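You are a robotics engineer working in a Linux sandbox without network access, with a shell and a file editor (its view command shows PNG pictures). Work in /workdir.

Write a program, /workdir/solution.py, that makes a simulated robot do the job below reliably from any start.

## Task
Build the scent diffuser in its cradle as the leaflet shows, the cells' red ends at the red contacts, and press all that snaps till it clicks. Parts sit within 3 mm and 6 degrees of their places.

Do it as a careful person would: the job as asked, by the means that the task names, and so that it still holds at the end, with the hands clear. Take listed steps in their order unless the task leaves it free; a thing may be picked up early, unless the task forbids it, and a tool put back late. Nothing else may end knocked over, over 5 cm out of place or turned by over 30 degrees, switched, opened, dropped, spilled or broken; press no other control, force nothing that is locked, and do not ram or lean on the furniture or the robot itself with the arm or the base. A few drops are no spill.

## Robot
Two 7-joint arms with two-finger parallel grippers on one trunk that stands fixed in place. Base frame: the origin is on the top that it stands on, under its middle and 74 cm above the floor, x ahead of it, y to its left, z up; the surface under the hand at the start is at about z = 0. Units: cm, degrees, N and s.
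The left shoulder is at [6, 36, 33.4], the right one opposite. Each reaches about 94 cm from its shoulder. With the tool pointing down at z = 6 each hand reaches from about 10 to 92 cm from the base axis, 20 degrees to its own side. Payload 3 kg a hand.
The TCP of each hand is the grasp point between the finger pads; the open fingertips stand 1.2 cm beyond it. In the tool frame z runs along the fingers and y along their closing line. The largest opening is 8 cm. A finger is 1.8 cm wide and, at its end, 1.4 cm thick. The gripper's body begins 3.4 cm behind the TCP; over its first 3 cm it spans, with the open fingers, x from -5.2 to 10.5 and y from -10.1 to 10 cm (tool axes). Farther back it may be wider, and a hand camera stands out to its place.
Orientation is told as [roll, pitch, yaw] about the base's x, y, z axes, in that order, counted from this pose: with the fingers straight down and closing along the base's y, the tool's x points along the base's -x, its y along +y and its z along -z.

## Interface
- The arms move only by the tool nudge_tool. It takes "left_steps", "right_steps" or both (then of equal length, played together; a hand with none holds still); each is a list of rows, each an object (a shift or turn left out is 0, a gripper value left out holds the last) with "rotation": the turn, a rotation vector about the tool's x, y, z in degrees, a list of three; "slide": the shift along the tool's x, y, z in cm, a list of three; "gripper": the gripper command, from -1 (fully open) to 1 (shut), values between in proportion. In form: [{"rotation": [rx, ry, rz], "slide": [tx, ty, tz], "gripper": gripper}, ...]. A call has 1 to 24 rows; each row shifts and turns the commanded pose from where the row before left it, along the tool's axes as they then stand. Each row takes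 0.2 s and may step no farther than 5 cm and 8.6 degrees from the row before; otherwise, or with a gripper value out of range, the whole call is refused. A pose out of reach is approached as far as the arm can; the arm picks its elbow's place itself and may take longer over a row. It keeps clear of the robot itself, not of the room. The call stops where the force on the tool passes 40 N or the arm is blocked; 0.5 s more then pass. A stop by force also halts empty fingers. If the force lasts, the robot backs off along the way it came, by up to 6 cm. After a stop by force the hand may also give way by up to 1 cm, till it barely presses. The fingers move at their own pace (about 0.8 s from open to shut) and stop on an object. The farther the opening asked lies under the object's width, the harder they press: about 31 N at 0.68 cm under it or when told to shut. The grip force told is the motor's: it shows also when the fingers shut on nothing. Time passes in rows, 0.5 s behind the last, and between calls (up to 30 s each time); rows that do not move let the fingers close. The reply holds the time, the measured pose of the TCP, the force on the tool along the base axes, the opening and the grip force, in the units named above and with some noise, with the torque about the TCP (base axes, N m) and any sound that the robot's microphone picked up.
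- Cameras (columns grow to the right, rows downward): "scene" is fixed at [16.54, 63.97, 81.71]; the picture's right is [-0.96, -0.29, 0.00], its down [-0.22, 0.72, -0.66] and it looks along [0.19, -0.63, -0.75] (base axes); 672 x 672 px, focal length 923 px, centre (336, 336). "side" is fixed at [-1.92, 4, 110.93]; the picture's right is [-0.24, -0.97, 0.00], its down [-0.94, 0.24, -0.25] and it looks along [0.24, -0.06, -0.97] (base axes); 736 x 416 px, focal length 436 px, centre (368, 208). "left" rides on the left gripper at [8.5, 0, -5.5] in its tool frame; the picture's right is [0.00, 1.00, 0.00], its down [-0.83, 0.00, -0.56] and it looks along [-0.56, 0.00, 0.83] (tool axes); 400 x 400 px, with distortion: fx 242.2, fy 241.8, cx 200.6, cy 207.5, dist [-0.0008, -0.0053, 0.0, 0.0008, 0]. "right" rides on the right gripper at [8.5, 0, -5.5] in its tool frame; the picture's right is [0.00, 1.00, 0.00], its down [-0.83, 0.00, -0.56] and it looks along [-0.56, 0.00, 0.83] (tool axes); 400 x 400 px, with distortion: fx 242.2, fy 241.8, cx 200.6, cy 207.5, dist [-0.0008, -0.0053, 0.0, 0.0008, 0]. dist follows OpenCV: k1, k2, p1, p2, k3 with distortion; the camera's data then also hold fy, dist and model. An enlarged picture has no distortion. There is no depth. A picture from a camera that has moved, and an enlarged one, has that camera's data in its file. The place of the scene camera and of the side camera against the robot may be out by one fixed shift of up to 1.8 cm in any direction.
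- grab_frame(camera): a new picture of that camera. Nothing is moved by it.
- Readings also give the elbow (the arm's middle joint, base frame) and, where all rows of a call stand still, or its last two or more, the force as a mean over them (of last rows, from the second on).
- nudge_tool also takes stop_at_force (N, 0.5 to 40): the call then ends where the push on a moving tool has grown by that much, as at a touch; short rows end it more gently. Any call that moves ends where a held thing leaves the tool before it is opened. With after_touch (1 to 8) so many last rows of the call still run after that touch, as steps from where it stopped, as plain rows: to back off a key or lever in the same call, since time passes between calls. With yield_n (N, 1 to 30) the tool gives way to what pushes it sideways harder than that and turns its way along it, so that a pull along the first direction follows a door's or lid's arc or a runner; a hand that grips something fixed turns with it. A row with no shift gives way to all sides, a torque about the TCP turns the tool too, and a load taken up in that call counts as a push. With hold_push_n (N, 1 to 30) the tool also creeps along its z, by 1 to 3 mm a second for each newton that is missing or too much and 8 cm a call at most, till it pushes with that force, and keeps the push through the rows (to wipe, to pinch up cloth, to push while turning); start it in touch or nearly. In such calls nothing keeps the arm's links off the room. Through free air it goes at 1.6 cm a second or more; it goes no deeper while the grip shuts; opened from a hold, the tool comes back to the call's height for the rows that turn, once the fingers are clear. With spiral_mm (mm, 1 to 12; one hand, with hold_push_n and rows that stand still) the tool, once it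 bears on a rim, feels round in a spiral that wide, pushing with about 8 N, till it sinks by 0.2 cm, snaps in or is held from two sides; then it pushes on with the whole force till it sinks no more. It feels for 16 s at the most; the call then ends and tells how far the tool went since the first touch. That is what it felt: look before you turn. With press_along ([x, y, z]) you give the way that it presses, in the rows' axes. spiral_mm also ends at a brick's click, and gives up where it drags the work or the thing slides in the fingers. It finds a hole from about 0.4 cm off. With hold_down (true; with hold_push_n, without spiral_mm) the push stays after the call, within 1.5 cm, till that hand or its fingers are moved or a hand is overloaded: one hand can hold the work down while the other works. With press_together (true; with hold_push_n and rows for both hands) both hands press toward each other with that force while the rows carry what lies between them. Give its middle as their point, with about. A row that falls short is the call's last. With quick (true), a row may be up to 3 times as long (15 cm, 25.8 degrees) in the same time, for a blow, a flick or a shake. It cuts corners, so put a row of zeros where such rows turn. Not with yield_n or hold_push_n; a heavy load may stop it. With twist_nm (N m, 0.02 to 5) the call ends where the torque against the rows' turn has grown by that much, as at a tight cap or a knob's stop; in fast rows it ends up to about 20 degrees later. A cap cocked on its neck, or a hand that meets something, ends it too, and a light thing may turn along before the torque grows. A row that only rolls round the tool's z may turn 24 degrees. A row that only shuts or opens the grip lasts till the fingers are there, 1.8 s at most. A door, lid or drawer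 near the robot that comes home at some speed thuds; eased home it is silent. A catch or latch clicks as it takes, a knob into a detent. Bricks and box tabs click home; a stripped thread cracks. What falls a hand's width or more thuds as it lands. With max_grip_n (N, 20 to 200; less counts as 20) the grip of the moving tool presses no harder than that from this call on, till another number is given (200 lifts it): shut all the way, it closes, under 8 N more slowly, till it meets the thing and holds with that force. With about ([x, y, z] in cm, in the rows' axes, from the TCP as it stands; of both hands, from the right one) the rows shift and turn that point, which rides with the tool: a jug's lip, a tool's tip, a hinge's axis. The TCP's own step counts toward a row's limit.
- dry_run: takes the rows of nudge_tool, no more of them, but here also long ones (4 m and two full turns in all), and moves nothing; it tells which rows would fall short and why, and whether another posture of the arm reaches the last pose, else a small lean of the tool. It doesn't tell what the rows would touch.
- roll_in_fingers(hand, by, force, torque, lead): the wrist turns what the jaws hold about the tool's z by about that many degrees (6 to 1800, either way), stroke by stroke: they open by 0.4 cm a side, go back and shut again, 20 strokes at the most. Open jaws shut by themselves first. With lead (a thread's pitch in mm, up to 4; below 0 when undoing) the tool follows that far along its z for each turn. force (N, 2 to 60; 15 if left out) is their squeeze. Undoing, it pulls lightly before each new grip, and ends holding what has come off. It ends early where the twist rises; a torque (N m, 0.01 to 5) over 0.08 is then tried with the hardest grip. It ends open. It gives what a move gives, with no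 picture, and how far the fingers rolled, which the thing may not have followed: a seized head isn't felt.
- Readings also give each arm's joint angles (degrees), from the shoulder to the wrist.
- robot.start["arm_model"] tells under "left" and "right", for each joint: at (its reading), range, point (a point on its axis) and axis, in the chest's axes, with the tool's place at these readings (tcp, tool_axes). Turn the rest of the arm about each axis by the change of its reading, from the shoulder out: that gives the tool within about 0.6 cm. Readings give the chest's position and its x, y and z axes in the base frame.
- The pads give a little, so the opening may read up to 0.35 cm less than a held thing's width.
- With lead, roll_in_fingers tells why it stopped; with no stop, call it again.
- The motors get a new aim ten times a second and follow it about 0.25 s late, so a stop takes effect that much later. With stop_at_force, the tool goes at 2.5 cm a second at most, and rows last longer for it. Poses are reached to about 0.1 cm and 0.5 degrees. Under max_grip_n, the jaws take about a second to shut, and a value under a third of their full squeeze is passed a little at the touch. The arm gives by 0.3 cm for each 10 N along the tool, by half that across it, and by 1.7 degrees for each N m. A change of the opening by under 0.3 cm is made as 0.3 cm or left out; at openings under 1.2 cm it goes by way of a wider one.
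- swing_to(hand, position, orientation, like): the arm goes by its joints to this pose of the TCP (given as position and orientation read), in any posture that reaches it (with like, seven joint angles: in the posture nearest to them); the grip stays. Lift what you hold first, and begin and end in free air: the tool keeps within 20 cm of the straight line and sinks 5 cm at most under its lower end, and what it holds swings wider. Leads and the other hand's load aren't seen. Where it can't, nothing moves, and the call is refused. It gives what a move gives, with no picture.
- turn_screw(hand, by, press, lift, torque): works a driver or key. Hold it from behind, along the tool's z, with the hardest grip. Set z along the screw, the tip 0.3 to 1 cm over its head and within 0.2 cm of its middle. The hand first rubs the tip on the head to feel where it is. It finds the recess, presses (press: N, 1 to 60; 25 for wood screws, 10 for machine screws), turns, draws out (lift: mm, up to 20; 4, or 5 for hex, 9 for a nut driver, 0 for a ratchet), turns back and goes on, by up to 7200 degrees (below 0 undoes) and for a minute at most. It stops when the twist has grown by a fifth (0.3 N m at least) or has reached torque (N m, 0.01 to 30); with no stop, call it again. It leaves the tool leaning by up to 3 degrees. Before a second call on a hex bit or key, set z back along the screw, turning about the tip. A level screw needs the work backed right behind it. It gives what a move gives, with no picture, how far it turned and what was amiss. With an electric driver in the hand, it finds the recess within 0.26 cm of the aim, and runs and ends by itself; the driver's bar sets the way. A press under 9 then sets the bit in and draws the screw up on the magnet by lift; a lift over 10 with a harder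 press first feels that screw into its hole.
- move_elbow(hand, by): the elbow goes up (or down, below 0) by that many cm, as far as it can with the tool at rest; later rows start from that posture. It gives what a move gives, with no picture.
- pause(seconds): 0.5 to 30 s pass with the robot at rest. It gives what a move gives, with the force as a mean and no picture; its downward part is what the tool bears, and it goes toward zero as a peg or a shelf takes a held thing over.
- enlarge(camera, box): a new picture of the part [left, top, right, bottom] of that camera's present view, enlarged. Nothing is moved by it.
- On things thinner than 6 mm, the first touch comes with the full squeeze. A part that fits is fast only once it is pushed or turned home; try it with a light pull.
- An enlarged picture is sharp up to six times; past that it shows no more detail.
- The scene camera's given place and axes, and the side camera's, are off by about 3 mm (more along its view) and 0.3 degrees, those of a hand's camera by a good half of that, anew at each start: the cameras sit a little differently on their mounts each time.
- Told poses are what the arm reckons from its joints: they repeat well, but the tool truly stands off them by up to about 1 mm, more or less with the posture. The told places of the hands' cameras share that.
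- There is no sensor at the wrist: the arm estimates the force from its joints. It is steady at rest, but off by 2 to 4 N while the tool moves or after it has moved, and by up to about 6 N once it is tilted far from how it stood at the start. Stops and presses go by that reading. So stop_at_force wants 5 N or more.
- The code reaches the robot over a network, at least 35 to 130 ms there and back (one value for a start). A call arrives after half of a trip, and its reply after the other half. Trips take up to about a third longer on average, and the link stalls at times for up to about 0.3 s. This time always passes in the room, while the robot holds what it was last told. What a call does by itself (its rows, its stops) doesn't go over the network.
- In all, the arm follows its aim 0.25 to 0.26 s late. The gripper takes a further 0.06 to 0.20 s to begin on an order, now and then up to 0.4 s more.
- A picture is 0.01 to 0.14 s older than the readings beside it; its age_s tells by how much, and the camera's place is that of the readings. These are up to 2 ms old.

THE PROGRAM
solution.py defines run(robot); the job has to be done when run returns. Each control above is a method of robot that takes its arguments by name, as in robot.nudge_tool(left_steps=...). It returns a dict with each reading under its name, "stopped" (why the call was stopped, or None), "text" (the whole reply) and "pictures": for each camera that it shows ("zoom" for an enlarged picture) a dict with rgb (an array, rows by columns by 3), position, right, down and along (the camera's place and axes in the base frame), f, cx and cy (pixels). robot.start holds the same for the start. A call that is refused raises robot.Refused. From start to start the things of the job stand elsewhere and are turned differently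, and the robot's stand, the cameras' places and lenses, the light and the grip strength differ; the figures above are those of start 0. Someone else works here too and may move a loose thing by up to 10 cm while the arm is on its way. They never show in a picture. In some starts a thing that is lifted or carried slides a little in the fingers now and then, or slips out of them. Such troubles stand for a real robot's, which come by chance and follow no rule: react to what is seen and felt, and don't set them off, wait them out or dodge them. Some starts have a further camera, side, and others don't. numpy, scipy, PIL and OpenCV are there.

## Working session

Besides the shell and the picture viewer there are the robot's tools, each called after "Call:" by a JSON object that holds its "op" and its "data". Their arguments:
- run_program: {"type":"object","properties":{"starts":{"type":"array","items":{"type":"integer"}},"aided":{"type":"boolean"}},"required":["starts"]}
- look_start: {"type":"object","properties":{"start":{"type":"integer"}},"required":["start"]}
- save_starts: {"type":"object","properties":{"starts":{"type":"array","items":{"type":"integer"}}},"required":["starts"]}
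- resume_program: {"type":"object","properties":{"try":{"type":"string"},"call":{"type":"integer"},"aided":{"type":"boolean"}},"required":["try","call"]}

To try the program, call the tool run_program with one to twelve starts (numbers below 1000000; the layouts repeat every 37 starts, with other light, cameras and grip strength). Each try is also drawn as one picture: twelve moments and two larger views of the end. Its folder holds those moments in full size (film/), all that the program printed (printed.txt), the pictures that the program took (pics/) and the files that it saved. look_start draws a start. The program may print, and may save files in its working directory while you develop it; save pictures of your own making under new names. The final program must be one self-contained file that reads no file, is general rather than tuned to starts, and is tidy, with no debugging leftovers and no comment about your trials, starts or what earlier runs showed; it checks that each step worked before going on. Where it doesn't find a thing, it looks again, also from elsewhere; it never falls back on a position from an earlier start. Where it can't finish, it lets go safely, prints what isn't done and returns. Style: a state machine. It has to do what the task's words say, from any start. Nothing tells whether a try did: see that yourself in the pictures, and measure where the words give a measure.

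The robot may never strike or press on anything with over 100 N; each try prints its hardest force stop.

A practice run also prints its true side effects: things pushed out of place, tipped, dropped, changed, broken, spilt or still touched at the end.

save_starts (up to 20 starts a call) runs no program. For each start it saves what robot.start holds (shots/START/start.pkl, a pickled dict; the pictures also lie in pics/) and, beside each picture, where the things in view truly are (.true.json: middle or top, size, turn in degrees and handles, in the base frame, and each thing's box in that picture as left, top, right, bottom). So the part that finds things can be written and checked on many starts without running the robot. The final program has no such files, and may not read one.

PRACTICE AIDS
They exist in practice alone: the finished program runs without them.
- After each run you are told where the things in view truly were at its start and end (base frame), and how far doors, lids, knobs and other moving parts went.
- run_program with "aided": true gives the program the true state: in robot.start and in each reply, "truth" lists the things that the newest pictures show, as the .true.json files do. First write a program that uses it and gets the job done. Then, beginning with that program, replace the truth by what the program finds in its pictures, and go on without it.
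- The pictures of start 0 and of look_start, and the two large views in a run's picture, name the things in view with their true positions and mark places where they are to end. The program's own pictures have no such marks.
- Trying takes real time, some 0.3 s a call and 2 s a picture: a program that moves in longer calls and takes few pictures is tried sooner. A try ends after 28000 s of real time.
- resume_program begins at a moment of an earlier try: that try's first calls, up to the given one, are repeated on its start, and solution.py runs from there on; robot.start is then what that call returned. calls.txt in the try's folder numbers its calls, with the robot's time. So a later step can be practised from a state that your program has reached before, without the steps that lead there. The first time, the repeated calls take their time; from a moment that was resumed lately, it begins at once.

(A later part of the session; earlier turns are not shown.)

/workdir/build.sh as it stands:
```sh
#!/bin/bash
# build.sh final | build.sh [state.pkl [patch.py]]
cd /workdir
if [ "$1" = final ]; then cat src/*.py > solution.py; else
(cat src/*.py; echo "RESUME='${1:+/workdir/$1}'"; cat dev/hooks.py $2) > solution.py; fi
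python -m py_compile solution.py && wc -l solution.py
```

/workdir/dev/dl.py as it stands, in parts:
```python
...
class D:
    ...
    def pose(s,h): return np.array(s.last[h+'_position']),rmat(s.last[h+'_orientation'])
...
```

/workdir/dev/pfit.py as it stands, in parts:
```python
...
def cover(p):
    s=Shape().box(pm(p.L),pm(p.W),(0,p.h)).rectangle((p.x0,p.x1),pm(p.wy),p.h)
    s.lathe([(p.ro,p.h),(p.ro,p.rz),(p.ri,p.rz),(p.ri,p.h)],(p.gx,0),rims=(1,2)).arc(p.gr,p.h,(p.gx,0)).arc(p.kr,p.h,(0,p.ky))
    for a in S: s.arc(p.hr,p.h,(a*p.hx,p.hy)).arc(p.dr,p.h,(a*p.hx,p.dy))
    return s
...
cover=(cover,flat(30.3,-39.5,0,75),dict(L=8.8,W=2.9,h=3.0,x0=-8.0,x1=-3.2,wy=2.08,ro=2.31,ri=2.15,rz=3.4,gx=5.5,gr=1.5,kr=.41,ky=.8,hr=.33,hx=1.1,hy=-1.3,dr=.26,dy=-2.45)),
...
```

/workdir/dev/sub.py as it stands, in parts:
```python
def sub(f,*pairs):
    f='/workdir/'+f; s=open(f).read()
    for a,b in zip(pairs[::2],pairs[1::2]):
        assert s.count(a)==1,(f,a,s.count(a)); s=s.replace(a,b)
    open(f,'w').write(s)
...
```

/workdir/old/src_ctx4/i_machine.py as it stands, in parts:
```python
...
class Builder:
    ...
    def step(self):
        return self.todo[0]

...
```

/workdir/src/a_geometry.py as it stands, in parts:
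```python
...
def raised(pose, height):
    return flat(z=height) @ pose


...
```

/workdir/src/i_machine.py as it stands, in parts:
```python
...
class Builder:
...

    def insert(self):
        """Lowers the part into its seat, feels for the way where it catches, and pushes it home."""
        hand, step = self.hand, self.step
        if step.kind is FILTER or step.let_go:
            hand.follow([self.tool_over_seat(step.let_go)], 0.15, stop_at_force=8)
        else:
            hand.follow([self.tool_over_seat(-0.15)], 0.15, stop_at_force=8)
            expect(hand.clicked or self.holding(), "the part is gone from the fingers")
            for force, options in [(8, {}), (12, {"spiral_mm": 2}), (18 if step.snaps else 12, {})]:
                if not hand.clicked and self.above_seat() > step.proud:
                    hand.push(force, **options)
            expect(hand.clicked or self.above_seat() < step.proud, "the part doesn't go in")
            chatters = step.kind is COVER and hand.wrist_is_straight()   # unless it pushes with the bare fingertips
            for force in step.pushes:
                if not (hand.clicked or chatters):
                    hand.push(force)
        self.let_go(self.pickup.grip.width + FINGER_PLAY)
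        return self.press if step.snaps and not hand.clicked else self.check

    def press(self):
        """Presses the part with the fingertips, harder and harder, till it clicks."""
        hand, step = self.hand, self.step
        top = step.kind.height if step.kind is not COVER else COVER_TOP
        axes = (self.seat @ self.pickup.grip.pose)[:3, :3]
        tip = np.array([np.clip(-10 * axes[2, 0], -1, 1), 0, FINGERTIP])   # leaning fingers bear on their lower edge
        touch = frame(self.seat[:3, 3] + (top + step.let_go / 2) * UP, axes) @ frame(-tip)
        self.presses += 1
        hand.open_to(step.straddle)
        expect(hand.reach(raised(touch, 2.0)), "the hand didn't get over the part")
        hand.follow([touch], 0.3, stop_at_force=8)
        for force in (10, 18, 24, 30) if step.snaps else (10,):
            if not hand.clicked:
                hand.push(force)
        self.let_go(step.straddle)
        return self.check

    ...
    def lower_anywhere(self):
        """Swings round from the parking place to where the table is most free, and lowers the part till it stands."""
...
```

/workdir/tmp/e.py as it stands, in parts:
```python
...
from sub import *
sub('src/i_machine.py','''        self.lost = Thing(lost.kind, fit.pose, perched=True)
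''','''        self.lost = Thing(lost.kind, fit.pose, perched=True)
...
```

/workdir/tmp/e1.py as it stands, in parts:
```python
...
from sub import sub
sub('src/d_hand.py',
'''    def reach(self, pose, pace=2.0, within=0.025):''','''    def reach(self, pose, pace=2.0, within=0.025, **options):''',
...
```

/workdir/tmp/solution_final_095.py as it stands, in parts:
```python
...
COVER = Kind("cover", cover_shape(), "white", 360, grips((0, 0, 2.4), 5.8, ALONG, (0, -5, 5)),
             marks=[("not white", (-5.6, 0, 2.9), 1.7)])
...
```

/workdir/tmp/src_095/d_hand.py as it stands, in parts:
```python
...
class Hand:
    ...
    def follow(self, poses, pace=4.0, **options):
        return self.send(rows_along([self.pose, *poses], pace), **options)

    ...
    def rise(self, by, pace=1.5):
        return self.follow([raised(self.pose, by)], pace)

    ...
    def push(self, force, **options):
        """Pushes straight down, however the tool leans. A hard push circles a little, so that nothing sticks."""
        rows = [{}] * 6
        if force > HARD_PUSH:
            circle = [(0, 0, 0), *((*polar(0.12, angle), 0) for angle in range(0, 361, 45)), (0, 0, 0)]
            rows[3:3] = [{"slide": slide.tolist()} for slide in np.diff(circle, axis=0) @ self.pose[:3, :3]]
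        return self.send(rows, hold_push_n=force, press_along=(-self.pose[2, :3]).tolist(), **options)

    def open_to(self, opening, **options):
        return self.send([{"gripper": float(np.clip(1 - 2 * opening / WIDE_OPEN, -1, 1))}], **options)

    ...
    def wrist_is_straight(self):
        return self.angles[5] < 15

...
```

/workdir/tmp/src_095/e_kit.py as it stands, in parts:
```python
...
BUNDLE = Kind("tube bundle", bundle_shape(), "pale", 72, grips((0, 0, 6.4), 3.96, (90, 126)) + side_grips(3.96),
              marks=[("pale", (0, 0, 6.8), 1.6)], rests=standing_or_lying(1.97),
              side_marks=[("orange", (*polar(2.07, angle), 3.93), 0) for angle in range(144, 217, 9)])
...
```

Call:
{"op": "resume_program", "data": {"try": "096_start10030", "call": 140, "aided": true}}

```text
start 10030: the program ran to its end; ended at 480 s after 231 calls; force stops 0; side effects: none; picture: runs/099_start10030/film.png
truly, at the start (base frame, cm): diffuser chassis middle [21.4, -19.1, 1.6], turned -148.0 degrees; small fan middle [37.8, -30.2, 0.5], turned -146.0 degrees; circuit board middle [46.2, -24.1, 1.4], turned 41.0 degrees; filter pad middle [43.7, -47.3, 0.5], turned 65.0 degrees; scented tube bundle middle [43.8, -81.0, 3.4], turned 80.0 degrees; fan retainer middle [38.2, -51.5, 0.5], turned -98.0 degrees; fan retainer middle [33.0, -11.2, 0.5], turned 11.0 degrees; battery cell middle [37.8, -39.2, 0.7], turned 111.0 degrees; battery cell middle [48.2, -37.3, 0.7], turned -42.0 degrees; diffuser cover middle [16.1, -67.8, 1.7], turned -114.0 degrees; battery hatch middle [16.6, -49.7, 0.8], turned -156.0 degrees; speed knob middle [52.2, -47.4, 0.8], turned -73.0 degrees; green key cap middle [28.7, -30.6, 0.6], turned -139.0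 degrees; red key cap middle [51.9, -54.3, 0.6], turned -9.0 degrees; turret cup middle [57.8, -79.1, 1.7], turned -90.0 degrees; clear sleeve middle [21.8, -83.7, 2.8], turned 55.0 degrees
truly, at the end (base frame, cm): diffuser chassis middle [29.5, -46.0, 2.2], turned -90.0 degrees; small fan middle [37.8, -30.2, 0.5], turned -146.0 degrees; circuit board middle [46.2, -23.8, 1.4], turned 41.0 degrees; filter pad middle [43.7, -47.3, 0.5], turned 65.0 degrees; scented tube bundle middle [43.8, -81.0, 3.4], turned 80.0 degrees; fan retainer middle [38.2, -51.5, 0.5], turned -98.0 degrees; fan retainer middle [33.0, -11.2, 0.5], turned 11.0 degrees; battery cell middle [37.8, -39.2, 0.7], turned 111.0 degrees; battery cell middle [48.2, -37.3, 0.7], turned -42.0 degrees; diffuser cover middle [16.1, -67.8, 1.7], turned -114.0 degrees; battery hatch middle [16.6, -49.7, 0.8], turned -156.0 degrees; speed knob middle [52.2, -47.4, 0.8], turned -73.0 degrees; green key cap middle [28.7, -30.6, 0.6], turned -139.0 degrees; red key cap middle [51.9, -54.3, 0.6], turned -9.0 degrees; turret cup middle [57.8, -79.1, 1.7], turned -90.0 degrees; clear sleeve middle [21.8, -83.7, 2.8], turned 55.0 degrees
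Not done: fan, fan retainer, fan retainer, circuit board, cell, cell, cover, battery hatch, red key cap, green key cap, speed knob, filter pad, turret cup, tube bundle, clear sleeve, vent cap
```

```bash
cd /workdir; grep -v "^    [0-9]" runs/099_start10030/log.txt | cut -c1-160 | tail -14; cat > dev/p_10021.py <<'E'
def patch(b):
    b.bench.loose=[t for t in b.bench.loose if t.kind is not BUNDLE]; carry0=b.carry
    def carry_():
        if len(b.todo)==3: return carry0()
        b.lower_anywhere(); return b.finish
    b.carry=carry_
    return b.survey
E
./build.sh tmp/state_10021.pkl dev/p_10021.py
```

```text
== step 0 chassis call 0 t 0 real 2
  found 16/17 in 42s retainer(33,-11)0.56 cap(52,-54)0.51 cap(29,-31)0.47 retainer(38,-51)0.47 cap(45,-64)0.47 knob(52,-47)0.42 hatch(17,-50)0.41 cover(16,-68)0
  found 16/17 in 48s retainer(38,-52)0.50 cap(52,-54)0.48 retainer(33,-11)0.47 cap(45,-64)0.46 cap(29,-30)0.45 knob(52,-47)0.37 hatch(17,-50)0.37 cell(38,-39)0.
  PERCH chassis s0.51 at [ 49.13 -28.53   2.71] y4 t21 true ['[ 49.  -28.6   2.7] y4.0 t21'] 
  plan chassis left cost 1.3 at [ 44.14 -28.87   2.85] yaw -175 lean 22 final False call 126
  carry cost 9.6 stage [ 48.5 -10.    0. ] [37.9, 54.4, 22.7, 90.6, -36.8, 18.4, -92.6]
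     ~ slid #161 t403.8 (held 15.8s) set_down [4.84 0.02 0.8 ] -> [4.87 0.1  0.56] [ 48.5 -10.1   1.6] y20.0 t0 w7.8 tcp[ 43.86 -11.67   1.49]
    TRUE chassis [-35.82  18.92   1.  ] y110 t0 
  plan chassis right cost 0.7 at [ 48.03 -10.17   1.76] yaw 20 lean 30 final True call 163
  carry cost 3.0 seat [-19.0, -3.0, -8.3, 159.0, 38.0, 45.2, 30.8]
    TRUE chassis [-0.   -0.04  1.6 ] y-0 t0 
== step 1 fan call 226 t 473 real 398
END todo 16 call 230 t 480 real 400
cpu 249.600720568 MB 403
2635 solution.py
```

Call:
{"op": "resume_program", "data": {"try": "096_start10021", "call": 928, "aided": true}}

```text
start 10021: the program ran to its end; ended at 1202 s after 229 calls; force stops 1, the hardest at 60 N; side effects: none; picture: runs/100_start10021/film.png
truly, at the start (base frame, cm): diffuser chassis middle [27.7, 34.0, 1.6], turned -74.0 degrees; small fan middle [21.9, 13.8, 0.5], turned 125.0 degrees; circuit board middle [39.5, 47.9, 1.4], turned -51.0 degrees; filter pad middle [38.4, 16.0, 0.5], turned 110.0 degrees; scented tube bundle middle [28.7, -28.3, 3.4], turned 55.0 degrees; fan retainer middle [36.7, 20.8, 0.5], turned -20.0 degrees; fan retainer middle [43.9, 30.2, 0.5], turned 44.0 degrees; battery cell middle [38.2, 27.4, 0.7], turned -48.0 degrees; battery cell middle [45.7, 40.2, 0.7], turned -93.0 degrees; diffuser cover middle [11.0, -15.9, 1.7], turned -57.0 degrees; battery hatch middle [58.4, 37.5, 0.8], turned -113.0 degrees; speed knob middle [45.6, 34.1, 0.8], turned -95.0 degrees; green key cap middle [41.9, 2.4, 0.6], turned -162.0 degrees; red key cap middle [43.7, 10.3, 0.6], turned -34.0 degrees; turret cup middle [50.0, -20.5, 1.7], turned 175.0 degrees; clear sleeve middle [40.6, -27.2, 2.8], turned -139.0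 degrees
truly, at the end (base frame, cm): diffuser chassis middle [29.5, 9.1, 2.2], turned -90.0 degrees; circuit board middle [29.5, 9.1, 4.0], turned -90.0 degrees; filter pad middle [29.4, 3.6, 4.9], turned -110.0 degrees; scented tube bundle middle [29.4, 3.7, 8.9], turned -18.0 degrees; fan retainer middle [31.1, 2.0, 3.6], turned 10.0 degrees; fan retainer middle [27.9, 5.2, 3.6], turned -16.0 degrees; battery cell middle [30.6, 14.7, 2.9], turned -90.0 degrees; battery cell middle [28.4, 14.7, 2.9], turned -90.0 degrees; diffuser cover middle [29.5, 9.1, 3.2], turned -90.0 degrees; battery hatch middle [29.5, 14.7, 4.8], turned 91.0 degrees; speed knob middle [30.3, 9.1, 5.3], turned -20.0 degrees; green key cap middle [28.2, 10.2, 5.1], turned 168.0 degrees; red key cap middle [28.2, 8.0, 5.1], turned -93.0 degrees; turret cup middle [29.5, 3.6, 6.1], turned -90.0 degrees; clear sleeve middle [40.9, -29.9, 2.8], turned -81.0 degrees; vent cap middle [37.2, -5.6, 1.0], turned 17.0 degrees
Not done: clear sleeve, vent cap
```

```bash
cd /workdir; cut -c1-220 runs/100_start10021/log.txt | head -80
```

```text
== step 14 tube bundle call 0 t 0 real 0
  found 3/3 in 15s cap(37,-6)0.48 sleeve(43,-30)0.38 bundle(28,-30)0.31
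  plan bundle right cost 2.3 at [ 26.2  -30.16   1.97] yaw 55 lean 46 final False call 42
    001_bundle_approach_at s0.38 n446 p4 d[ 0.37  0.71 -0.03 21.22 29.08  0.33] #0 of [0.38 0.39]
     ~ moved #61 grasp tube bundle [ 25.6 -32.5   2. ] y55.0 t90 -> [ 24.6 -31.9   1.9] y141.0 t90
    002_bundle_carry__held s0.33 n300 p4 d[ 0.16  0.07  0.02 -0.19  1.53  0.6 ] #0 of [0.33 0.34 0.34 0.23]
    003_bundle_carry__held s0.36 n280 p4 d[-0.09  0.09  0.09 -0.08 -0.27  0.11] #3 of [0.33 0.31 0.31 0.36 0.37 0.32 0.33 0.32 0.34 0.34 0.33 0.32 0.35]
    004_bundle_set_down_held s0.40 n304 p4 d[-0.12  0.03  0.07 -0.06 -0.05  0.43] #0 of [0.4  0.39 0.39 0.39]
    005_bundle_set_down_held s0.40 n304 p4 d[-0.12  0.03  0.07 -0.06 -0.05  0.43] #0 of [0.4  0.38 0.37 0.36 0.36 0.39 0.4  0.4  0.4  0.38 0.36 0.35 0.37]
    TRUE tube bundle [44.5 26.5  1.3] y118 t90 
  plan bundle right cost 2.1 at [ 54.9  -33.59   1.97] yaw -240 lean 46 final False call 82
    006_bundle_approach_at s0.54 n439 p4 d[-0.49  0.48  0.14 -0.33 -0.18 -2.29]
    007_bundle_carry__held s0.42 n254 p4 d[-0.01 -0.    0.09  0.04  0.31 -0.21] #0 of [0.42 0.42 0.42 0.36]
    008_bundle_carry__held s0.42 n254 p4 d[-0.01 -0.    0.09  0.04  0.31 -0.21] #0 of [0.42 0.34 0.34 0.36 0.37 0.38 0.41 0.42 0.38 0.36 0.35 0.35 0.35]
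    009_bundle_set_down_held s0.43 n261 p4 d[-0.05 -0.01 -0.02 -0.01 -0.06 -0.41] #0 of [0.43 0.42 0.27 0.21]
    010_bundle_set_down_held s0.43 n261 p4 d[-0.05 -0.01 -0.02 -0.01 -0.06 -0.41] #0 of [0.43 0.39 0.4  0.41 0.4  0.42 0.43 0.42 0.39 0.39 0.38 0.39 0.37]
    TRUE tube bundle [44.4 30.   2.8] y5 t180 
  plan bundle right cost 0.0 at [ 59.5 -35.5   6.4] yaw 42 lean 0 final True call 122
    011_bundle_approach_at s0.55 n691 p4 d[-0.01 -0.06 -0.03 -0.   -0.02 17.27]
    012_bundle_carry__held s0.44 n694 p4 d[-0.04 -0.02  0.05  0.66  0.04 -0.03] #0 of [0.44 0.45 0.39 0.18]
    013_bundle_carry__held s0.44 n694 p4 d[-0.04 -0.02  0.05  0.66  0.04 -0.03] #0 of [0.44 0.24 0.25 0.25 0.31 0.35 0.44 0.45 0.33 0.32 0.25 0.25 0.23]
    014_bundle_align_held s0.51 n686 p4 d[-0.02  0.02  0.    0.16  0.02  0.15]
    015_bundle_align_held s0.51 n686 p4 d[-0.02  0.02  0.    0.16  0.02  0.15]
    016_bundle_align_work s0.56 n1823 p6 d[-0.07  0.08  0.05 -0.06 -0.14 -0.05]
    017_bundle_align_held s0.52 n689 p4 d[ 0.   -0.01  0.01 -0.1   0.05  0.05]
    018_bundle_align_held s0.52 n689 p4 d[ 0.   -0.01  0.01 -0.1   0.05  0.05]
    019_bundle_align_work s0.51 n1454 p6 d[ 0.   -0.01  0.05 -0.08 -0.1  -0.05]
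     # 180 push 10   F[ 0.9 -4.7 10.3] w3.97 off[-0.01  0.05 -0.09]
    020_bundle_check_seat s0.57 n673 p4 d[-0.04  0.02  0.01 -0.05 -0.14  0.12]
    TRUE tube bundle [ 5.36 -0.02  8.3 ] y72 t180 
== step 15 clear sleeve call 188 t 1119 real 197
  plan sleeve right cost 1.5 at [ 42.15 -28.89   2.76] yaw -50 lean 46 final False call 188
    021_sleeve_approach_at s0.40 n490 p4 d[-0.2  -0.03 -0.05 -0.05 -0.04 -0.74] #0 of [0.4 0.4]
     ~ slid #222 t1192.9 (held 45.0s) carry_ [1.65 0.   1.44] -> [-1.43 -0.19  2.95] [ 40.9 -29.9   2.8] y-81.0 t90 w6.26 tcp[ 39.46 -29.98   5.75]
END todo 2 call 228 t 1202 real 250
cpu 53.276313137 MB 225
```

```bash
cd /workdir; python - <<'E'
L=[l.split() for l in open('runs/096_start10021/calls.txt')][:928]
out='';t=0;prev=''
for l in L:
    n,tt,k=int(l[0]),float(l[1]),l[3]
    if k=='enlarge':
        if prev!='enlarge': out+=' E\n'
    else:
        if prev=='enlarge': out+=f'{n}:'
        out+=f" {'' if k=='nudge_tool' else k[0]}{tt-t:.1f}"
    t=tt;prev=k
print(out[out.index('\n5'):])
E
cat dev/tr.sh dev/p_trace.py; grep -ho "'stops so far[^,]*,\|stops so far[^\n]\{0,80\}" -r runs/00*/printed.txt | head -3
```

```text
51: 1.2 s32.4 m1.4 d0.2 5.5 3.0 1.3 0.8 E
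63: 1.5 1.0 0.9 0.8 0.8 3.0 0.9 0.8 0.8 0.9 1.5 p1.1 1.0 E
80: m1.7 d0.2 1.2 2.8 0.8 E
94: 2.9 3.4 0.8 0.8 0.8 E
103: 1.4 0.8 0.8 0.8 1.9 1.0 1.2 1.0 E
115: s2.9 m0.9 d0.1 0.8 2.5 1.0 E
125: 1.4 1.3 0.8 0.8 0.9 2.0 0.8 0.8 0.9 0.8 1.6 p1.1 1.0 E
142: m1.1 d0.1 0.9 2.4 E
154: 1.9 0.8 0.9 0.8 E
166: 1.1 0.8 0.9 0.8 1.7 1.8 1.8 1.5 1.2 0.8 1.2 E
181: m2.8 d0.2 0.8 1.6 1.1 E
187: 2.1 1.3 0.8 2.0 0.9 0.8 0.8 0.8 1.4 p1.1 1.1 E
199: m1.0 d0.2 0.8 2.3 E
208: 1.7 0.9 E
215: 1.1 0.8 0.9 0.8 2.0 1.8 1.8 2.5 1.2 0.8 1.5 m1.6 d0.2 0.8 5.6 1.2 s2.9 m0.9 d0.1 5.7 0.8 1.2 E
238: 2.1 1.1 0.8 0.8 0.9 2.0 0.8 0.8 0.8 0.9 1.6 p1.1 1.1 E
252: m1.0 d0.2 0.8 3.0 E
261: 2.0 0.9 0.8 0.8 E
270: 1.1 0.9 0.8 0.8 2.0 1.0 1.3 1.4 m1.1 d0.2 0.8 5.4 1.8 0.9 E
288: 1.7 1.2 0.8 0.8 0.9 3.0 0.8 0.9 0.8 0.8 1.0 p1.2 1.0 E
305: m1.3 m1.1 d0.3 2.0 d0.2 2.0 m0.9 d0.2 1.5 3.7 1.0 m1.3 d0.2 5.4 2.2 E
328: 2.0 0.9 0.8 0.8 E
340: 1.2 0.9 0.8 0.8 2.1 1.8 1.5 1.3 1.4 E
353: m3.9 d0.2 0.8 5.5 m1.1 d0.3 6.1 2.5 1.2 1.2 E
367: 2.3 1.1 0.8 0.8 2.3 0.8 0.8 0.8 0.9 1.4 p1.1 1.0 E
383: m1.2 d0.1 0.9 1.8 E
395: 2.0 0.8 0.9 0.8 E
407: 1.4 0.8 0.8 0.9 2.9 1.8 1.9 1.8 1.2 0.9 1.6 m1.7 d0.2 0.8 5.6 2.4 s1.8 m1.0 d0.2 1.4 4.7 0.8 1.0 E
434: 1.4 1.2 0.8 0.9 0.8 2.3 0.8 0.8 0.8 0.8 1.5 p1.1 1.0 E
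451: m1.1 d0.1 0.9 3.1 E
463: 2.1 0.9 0.8 0.9 E
475: 1.2 0.8 0.8 0.9 1.7 1.0 1.2 1.4 1.7 0.8 0.8 0.9 0.8 2.1 1.8 1.9 0.8 1.2 0.9 1.4 s3.2 m0.9 d0.2 0.8 1.0 2.7 0.8 E
506: 1.3 1.0 0.9 0.8 1.1 2.8 0.8 0.8 0.9 0.8 1.7 p1.1 1.3 E
523: m1.6 d0.2 1.4 4.0 1.0 E
537: 2.5 2.0 E
543: 1.1 0.8 0.9 0.8 5.4 1.9 1.4 1.3 1.0 1.2 0.8 0.9 0.8 0.8 2.2 1.9 0.8 1.3 1.2 m1.1 d0.2 0.8 3.0 1.3 E
571: 1.6 1.0 0.9 0.8 0.8 2.0 0.8 0.9 0.8 0.8 1.2 p1.2 1.2 E
588: m1.1 d0.2 0.8 1.2 4.7 1.2 E
602: 2.2 0.8 0.8 0.9 E
614: 1.3 0.9 0.8 0.8 2.1 1.1 1.2 1.2 m1.6 d0.2 4.6 1.0 E
627: 2.7 1.2 0.8 0.8 2.3 0.8 0.8 1.0 0.9 1.0 p1.1 1.1 E
640: m1.5 d0.1 1.0 2.2 E
649: 2.0 0.8 0.9 0.9 E
658: 1.3 0.9 0.8 0.8 2.8 1.8 1.5 1.2 1.3 m1.9 d0.2 0.8 5.6 s2.9 m0.9 d0.2 5.5 2.2 1.1 E
678: 2.2 1.2 2.2 0.9 0.8 0.8 0.8 1.0 p1.2 1.0 E
689: m1.2 d0.1 0.9 1.4 1.1 E
699: 1.9 0.9 0.8 0.9 E
708: 1.8 0.8 0.8 0.9 2.4 1.8 1.5 1.3 0.8 1.4 m1.3 d0.1 5.6 2.2 m0.9 d0.1 4.8 1.0 E
727: 2.3 1.2 0.9 0.8 0.8 2.3 0.8 0.8 0.8 0.9 1.0 p1.1 1.0 E
741: m1.1 d0.1 0.8 3.3 E
750: 3.0 0.8 0.9 0.8 E
759: 1.5 0.8 0.8 0.8 2.8 1.8 1.9 1.4 1.2 0.9 1.4 m1.6 d0.1 4.9 1.0 E
778: 1.4 1.2 0.9 0.8 0.8 1.9 0.8 0.8 0.9 0.8 2.0 p1.7 1.0 E
795: m1.7 d0.2 0.8 4.2 1.1 E
808: 2.1 0.9 0.8 0.8 E
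820: 1.4 0.8 0.8 0.9 1.6 1.0 1.2 1.3 E
829: m2.0 d0.1 5.5 0.9 E
837: 2.9 1.3 0.8 0.8 3.3 0.8 0.9 0.8 0.8 1.6 p1.1 1.1 E
853: m2.0 d0.2 1.0 3.1 E
865: 2.2 0.9 0.8 0.8 E
877: 1.6 0.8 0.9 0.8 2.5 1.8 1.8 1.8 1.9 1.2 0.9 1.2 s2.6 m0.9 d0.1 2.5 E
897: 3.0 1.0 0.8 0.8 0.9 2.6 0.8 0.8 0.9 0.8 1.5 p1.1 1.1 E
914: m1.7 d0.2 0.8 0.6 p1.2 1.2 1.3 1.2 m1.0 d0.3 1.1 5.4 3.3 s2.2 s2.9
#!/bin/bash
grep -v "^    [0-9][0-9][0-9]_" /workdir/runs/$1/log.txt | sed -E 's/ +/ /g; s/the force on the tool passed its//; s/\(the readings.*stop\)//; s/; another.*//; s/nudge //' | cut -c1-150 | grep -v " reach "
def patch(b):
    G['trace']=1; n=len(b.todo); plan=b.plan
    def plan_():
        return b.finish if len(b.todo)<n else plan()
    plan_.__name__='plan'; b.plan=plan_
'stops so far': '1,
'stops so far': '1,
'stops so far': '1,
```

```bash
cd /workdir; sed -n 555,561p runs/096_start10021/calls.txt; cat > solution.py <<'E'
def run(robot):
    print({k:v for k,v in robot.start.items() if k not in('pictures','text','truth','arm_model') and not k.startswith('chest')})
E
```

```text
555 542.3 s nudge_tool
556 543.1 s nudge_tool
557 545.3 s nudge_tool
558 547.2 s nudge_tool
559 548.0 s nudge_tool
560 549.3 s nudge_tool
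561 550.5 s nudge_tool
```

Call:
{"op": "resume_program", "data": {"try": "096_start10021", "call": 559}}

```text
start 10021: the program ran to its end; ended at 548 s after 0 calls; force stops 1, the hardest at 60 N; side effects: df cover is still touched; picture: runs/101_start10021/film.png
truly, at the start (base frame, cm): diffuser chassis middle [27.7, 34.0, 1.6], turned -74.0 degrees; small fan middle [21.9, 13.8, 0.5], turned 125.0 degrees; circuit board middle [39.5, 47.9, 1.4], turned -51.0 degrees; filter pad middle [38.4, 16.0, 0.5], turned 110.0 degrees; scented tube bundle middle [28.7, -28.3, 3.4], turned 55.0 degrees; fan retainer middle [36.7, 20.8, 0.5], turned -20.0 degrees; fan retainer middle [43.9, 30.2, 0.5], turned 44.0 degrees; battery cell middle [38.2, 27.4, 0.7], turned -48.0 degrees; battery cell middle [45.7, 40.2, 0.7], turned -93.0 degrees; diffuser cover middle [11.0, -15.9, 1.7], turned -57.0 degrees; battery hatch middle [58.4, 37.5, 0.8], turned -113.0 degrees; speed knob middle [45.6, 34.1, 0.8], turned -95.0 degrees; green key cap middle [41.9, 2.4, 0.6], turned -162.0 degrees; red key cap middle [43.7, 10.3, 0.6], turned -34.0 degrees; turret cup middle [50.0, -20.5, 1.7], turned 175.0 degrees; clear sleeve middle [40.6, -27.2, 2.8], turned -139.0 degrees
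truly, at the end (base frame, cm): diffuser chassis middle [29.4, 9.1, 2.2], turned -90.0 degrees; small fan middle [29.4, 3.6, 2.6], turned -180.0 degrees; circuit board middle [29.5, 9.0, 4.0], turned -90.0 degrees; filter pad middle [38.4, 16.0, 0.5], turned 110.0 degrees; scented tube bundle middle [28.7, -28.3, 3.4], turned 55.0 degrees; fan retainer middle [31.0, 2.0, 3.6], turned 10.0 degrees; fan retainer middle [27.8, 5.2, 3.6], turned -16.0 degrees; battery cell middle [30.6, 14.7, 2.9], turned -90.0 degrees; battery cell middle [28.3, 14.7, 2.9], turned -90.0 degrees; diffuser cover middle [29.4, 9.1, 3.2], turned -90.0 degrees; battery hatch middle [58.4, 37.5, 0.8], turned -113.0 degrees; speed knob middle [45.6, 34.1, 0.8], turned -95.0 degrees; green key cap middle [41.9, 2.4, 0.6], turned -162.0 degrees; red key cap middle [43.7, 10.3, 0.6], turned -34.0 degrees; turret cup middle [50.0, -20.5, 1.7], turned 175.0 degrees; clear sleeve middle [40.6, -27.2, 2.8], turned -139.0 degrees
{'stopped': None, 'time_s': 548.0, 'left_position': [29.59, 8.31, 5.82], 'left_orientation': [-0.2, -15.7, -89.9], 'left_wrist_force': [-0.9, 1.6, 6.7], 'left_mean force': [0.23, 1.01, 4.05], 'left_wrist_torque': [0.13, -0.21, 0.0], 'left_gripper_width': 3.6, 'left_grasp_force': 0.3, 'left_joint angles': [-3.3, 21.3, 58.4, 159.9, 64.0, -9.1, -103.2], 'left_elbow': [21.92, 29.89, 61.3], 'right_position': [40.49, -29.94, 69.99], 'right_orientation': [-0.1, 0.2, 10.0], 'right_wrist_force': [1.1, -1.3, 0.4], 'right_mean force': [1.35, -1.26, 0.35], 'right_wrist_torque': [0.12, 0.21, 0.05], 'right_gripper_width': 8.0, 'right_grasp_force': 0.1, 'right_joint angles': [8.5, -21.8, 1.0, 84.5, 0.3, 117.5, -0.4], 'right_elbow': [1.99, -36.5, 65.81], "left joints allow a turn about the tool's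 z of": [230.0, -330.0], 'stops so far': '1, the hardest at 60 N'}
```

```bash
cd /workdir; (cat src/*.py; cat <<'E'
def run(robot):
    h=Hand.__new__(Hand); h.robot=robot; h.side='left'; h.clicked=h.dropped=False; h.read(robot.start)
    print('before',robot.start.get('stops so far'),h.pose[:3,3],robot.start['left_wrist_force'],str(robot.start['stopped'])[:80])
    rd=h.read
    def read(r): print(r['time_s'],r['left_position'],r['left_wrist_force'],r['left_joint angles'],r.get('heard'),r.get('stops so far'),str(r['stopped'])[:90]); return rd(r)
    h.read=read
    for f in (10,18,24,30):
        if not h.clicked: h.follow([raised(h.pose,-0.03*f)],0.06,stop_at_force=f)
    h.rise(3)
E
) > solution.py
```

```text
(no output)
```

Call:
{"op": "resume_program", "data": {"try": "096_start10021", "call": 557}}

```text
start 10021: the program ran to its end; ended at 550 s after 3 calls; force stops 0; side effects: none; picture: runs/102_start10021/film.png
truly, at the start (base frame, cm): diffuser chassis middle [27.7, 34.0, 1.6], turned -74.0 degrees; small fan middle [21.9, 13.8, 0.5], turned 125.0 degrees; circuit board middle [39.5, 47.9, 1.4], turned -51.0 degrees; filter pad middle [38.4, 16.0, 0.5], turned 110.0 degrees; scented tube bundle middle [28.7, -28.3, 3.4], turned 55.0 degrees; fan retainer middle [36.7, 20.8, 0.5], turned -20.0 degrees; fan retainer middle [43.9, 30.2, 0.5], turned 44.0 degrees; battery cell middle [38.2, 27.4, 0.7], turned -48.0 degrees; battery cell middle [45.7, 40.2, 0.7], turned -93.0 degrees; diffuser cover middle [11.0, -15.9, 1.7], turned -57.0 degrees; battery hatch middle [58.4, 37.5, 0.8], turned -113.0 degrees; speed knob middle [45.6, 34.1, 0.8], turned -95.0 degrees; green key cap middle [41.9, 2.4, 0.6], turned -162.0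 degrees; red key cap middle [43.7, 10.3, 0.6], turned -34.0 degrees; turret cup middle [50.0, -20.5, 1.7], turned 175.0 degrees; clear sleeve middle [40.6, -27.2, 2.8], turned -139.0 degrees
truly, at the end (base frame, cm): diffuser chassis middle [29.5, 9.1, 2.2], turned -90.0 degrees; small fan middle [29.5, 3.6, 2.6], turned -180.0 degrees; circuit board middle [29.5, 9.0, 4.0], turned -90.0 degrees; filter pad middle [38.4, 16.0, 0.5], turned 110.0 degrees; scented tube bundle middle [28.7, -28.3, 3.4], turned 55.0 degrees; fan retainer middle [31.1, 2.0, 3.6], turned 10.0 degrees; fan retainer middle [27.9, 5.2, 3.6], turned -16.0 degrees; battery cell middle [30.6, 14.7, 2.9], turned -90.0 degrees; battery cell middle [28.3, 14.7, 2.9], turned -90.0 degrees; diffuser cover middle [29.5, 9.1, 3.2], turned -90.0 degrees; battery hatch middle [58.4, 37.5, 0.8], turned -113.0 degrees; speed knob middle [45.6, 34.1, 0.8], turned -95.0 degrees; green key cap middle [41.9, 2.4, 0.6], turned -162.0 degrees; red key cap middle [43.7, 10.3, 0.6], turned -34.0 degrees; turret cup middle [50.0, -20.5, 1.7], turned 175.0 degrees; clear sleeve middle [40.6, -27.2, 2.8], turned -139.0 degrees
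before None [29.6   8.31  5.94] [-0.8, 0.7, 0.8] stopped in row 7 (left hand): the force on the tool changed by as much as was as
546.8 [29.61, 8.26, 5.93] [-0.4, 0.8, 4.4] [-3.2, 21.0, 58.4, 159.9, 64.2, -8.8, -103.1] None None stopped in row 4 (left hand): the force on the tool changed by as much as was asked; the c
548.9 [29.62, 8.39, 5.83] [0.6, 0.2, 1.4] [-3.7, 21.3, 58.6, 160.0, 63.9, -9.1, -103.2] snap None stopped in row 8 (left hand): the force on the tool changed by as much as was asked; the c
549.9 [29.54, 8.32, 8.77] [0.1, -0.5, 0.6] [-2.5, 7.9, 59.2, 162.0, 64.8, 2.3, -98.6] None None None
```

```bash
cd /workdir/dev; python - <<'E'
from sub import *
sub('src/d_hand.py','''    def open_to(self''','''    def bear_down(self, force):
        """Goes slowly down till the push has grown by the force."""
        return self.follow([raised(self.pose, -0.4 - 0.03 * force)], 0.06, stop_at_force=force)

    def open_to(self''')
sub('src/i_machine.py',
'''            chatters = step.kind is COVER and hand.wrist_is_straight()   # unless it pushes with the bare fingertips
''','',
'hand.clicked or chatters)','hand.clicked or self.may_chatter())',
'''    def insert(self):''','''    def may_chatter(self):
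        """A straight wrist can't hold a steady push on the stiff cover."""
        return self.step.kind is COVER and self.hand.wrist_is_straight()

    def insert(self):''',
'''        for force in (10, 18, 24, 30) if step.snaps else (10,):
            if not hand.clicked:
                hand.push(force)
''','''        push = hand.bear_down if self.may_chatter() and self.presses == 1 else hand.push
        for force in (10, 18, 24, 30) if step.snaps else (10,):
            if not hand.clicked:
                push(force)
''')
E
cd ..; ./build.sh final; awk 'length>120' solution.py; python -m pyflakes solution.py 2>&1 | head; cp solution.py tmp/solution_final_103.py; diff tmp/solution_final_095.py solution.py | grep '^>' | cut -c3-
```

```text
2487 solution.py
python3.13: No module named pyflakes
from dataclasses import dataclass, field, replace
    def bear_down(self, force):
        """Goes slowly down till the push has grown by the force."""
        return self.follow([raised(self.pose, -0.4 - 0.03 * force)], 0.06, stop_at_force=force)

    pose, spin, variants = levelled(kind, pose), 15 * doubt, [np.eye(4)]
        return fit_toppled_bundle(pose, doubt, pictures, blockers)
    if lies(pose):
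    return best_fit(fit_shape(kind.shape, pose @ variant, cov, pictures, blockers) for variant in variants)


def fit_toppled_bundle(pose, doubt, pictures, blockers):
    """It lies on one tube or on two, which is the same to the fingers; the other way round, if that shows clearly."""
    shape, cov = toppled_bundle_shape(), spread((0.08, doubt, doubt), (15 * doubt, 1.2, 6), pose[:3, :3])
    variants = [flat(z=along, yaw=roll) for along in (0, -0.8, 0.8, -1.6, 1.6) for roll in (0, 36)]
    same, other = (max((fit_shape(shape, way @ variant, cov, pictures, blockers) for variant in variants),
                       key=Fit.evidence) for way in (pose, pose @ END_OVER_END))
    fit = other if other.evidence() > same.evidence() + 10 else same
    fit.pose = fit.pose @ flat(yaw=heading(-fit.pose[2]))
    return fit
    def fit_from(pose, shifts, tilts):
        cov = spread(shifts, (*tilts, 7 if kind.period else 0.01), pose[:3, :3])
        fit = fit_shape(kind.shape, pose, cov, pictures, blockers)
        fit.support *= np.linalg.norm(taken - Thing(kind, fit.pose).middle(), axis=1).min() > 0.8
        return fit

    def best_first(fits):
        merits = (0.3 + coloured([fit.pose for fit in fits])) * [fit.support for fit in fits]
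        return [fits[k] for k in np.argsort(-merits)]

    fits = best_first([fit_from(poses[k], (0.25, 0.25, 0.3), (6, 6)) for k in np.argsort(-coloured(poses))[:60]])
    fits = best_first(fits + [fit_from(fit.pose, (0.5, 0.5, 0.6), (8, 3)) for fit in fits[:12]])
    if kind.tumbles:
        return whichever_way_up(kind, fits[0], pictures, blockers)
    slides = np.arange(skin[:, 0].min(), skin[:, 0].max(), 0.4)   # a long part's sides fit anywhere along it
    return best_first(fits + [fit_from(fits[0].pose @ flat(x), (0.25, 0.15, 0.2), (2, 3)) for x in slides])[0]
    def free_space(self):
        """For each cell of the room's grid, how far it is from any thing and from the table's edge."""
        free = np.pad(self.room.bare[1:-1, 1:-1], 1)
        for thing in self.placed() + self.fixtures + self.loose:
            free[self.room.grid.cells_under(thing.points())] = False
        return ndimage.distance_transform_edt(free) * self.room.grid.cell

EASY_COST = 7.0         # of a pickup that can be counted on
FAIR_COST = 12.0        # of a pickup that is likely to work
    def can_take(self, thing, ceiling=FAIR_COST):
        return any(pickup.cost < ceiling for nudges in (PLAIN, NUDGES, SHALLOW)
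        room, space = self.bench.room, self.bench.free_space()
        """The pose this high over the grip: up along the pads, or back along the fingers where that eases the arm."""
        way = slant if clear else UP - tool[2, 1] * tool[:3, 1]
        return shifted(tool, height * way / way[2])
            best = best_fit([fit, *spun], lead=0.03)
            fit = replace(best, pose=fit.pose) if lies(self.pickup.origin()) else best   # any spin does to stand it up
        sure, kind = [thing.kind for thing in found if thing.rating > SURE_RATING], self.step.kind
        if self.pickup and self.pickup.thing.kind is kind and not (self.lost or bench.all_of(kind)):
            self.lost = Thing(kind, finder.guesses(kind, 1)[0][1])   # not found below the fingers: try by its colour
        """A later step and its part, if the growing work would leave no good way to take that; else none."""
                    if any(not later.can_take(thing, then) and now.can_take(thing, first)
                           for first, then in [(EASY_COST - 2, EASY_COST), (FAIR_COST, FAIR_COST)]):
        if (apart(planned, self.pickup.tool()) < (0.7, 8.0)).all():
            return self.grasp
        if self.patience < PATIENCE * 2 / 3:   # the looks from different sides don't agree
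            self.hand.shunned.append(raised(planned, 1))
        return self.plan
            if thing.perched:
                hand.shunned.append(tool)
                raise Mishap("the fingers may have shifted the part")
    def may_chatter(self):
        """A straight wrist can't hold a steady push on the stiff cover."""
        return self.step.kind is COVER and self.hand.wrist_is_straight()

                if not (hand.clicked or self.may_chatter()):
        push = hand.bear_down if self.may_chatter() and self.presses == 1 else hand.push
                push(force)
            to_planned_grip = np.eye(4) if self.held is None else self.held @ self.pickup.grip.pose
            self.hand.shunned.append(mishap.pose @ to_planned_grip)
    def lower_anywhere(self):
        """Swings round from the parking place to where the table is most free, and lowers the part till it stands."""
        hand, grid, space = self.hand, self.bench.room.grid, self.bench.free_space()
        places = np.array([self.parking(hand, (distance, bearing, PARKING[2]))
                           for distance in (38, 34, 42, 30) for bearing in range(-50, 66, 5)])
        self.park()
        went = hand.swing_high(places[grid.values_at(space, (places @ self.held)[:, :3, 3]).argmax()])
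        expect(went, "the hand was stopped on its way")
        height = carry(hand.pose @ self.held, self.step.kind.shape.skin)[:, 2].min()
        hand.follow([raised(hand.pose, -height)], 0.3, stop_at_force=8)
        self.let_go(self.pickup.grip.width + FINGER_PLAY)

        """Puts down what the hand holds."""
            if self.holding():
                self.lower_anywhere()
```

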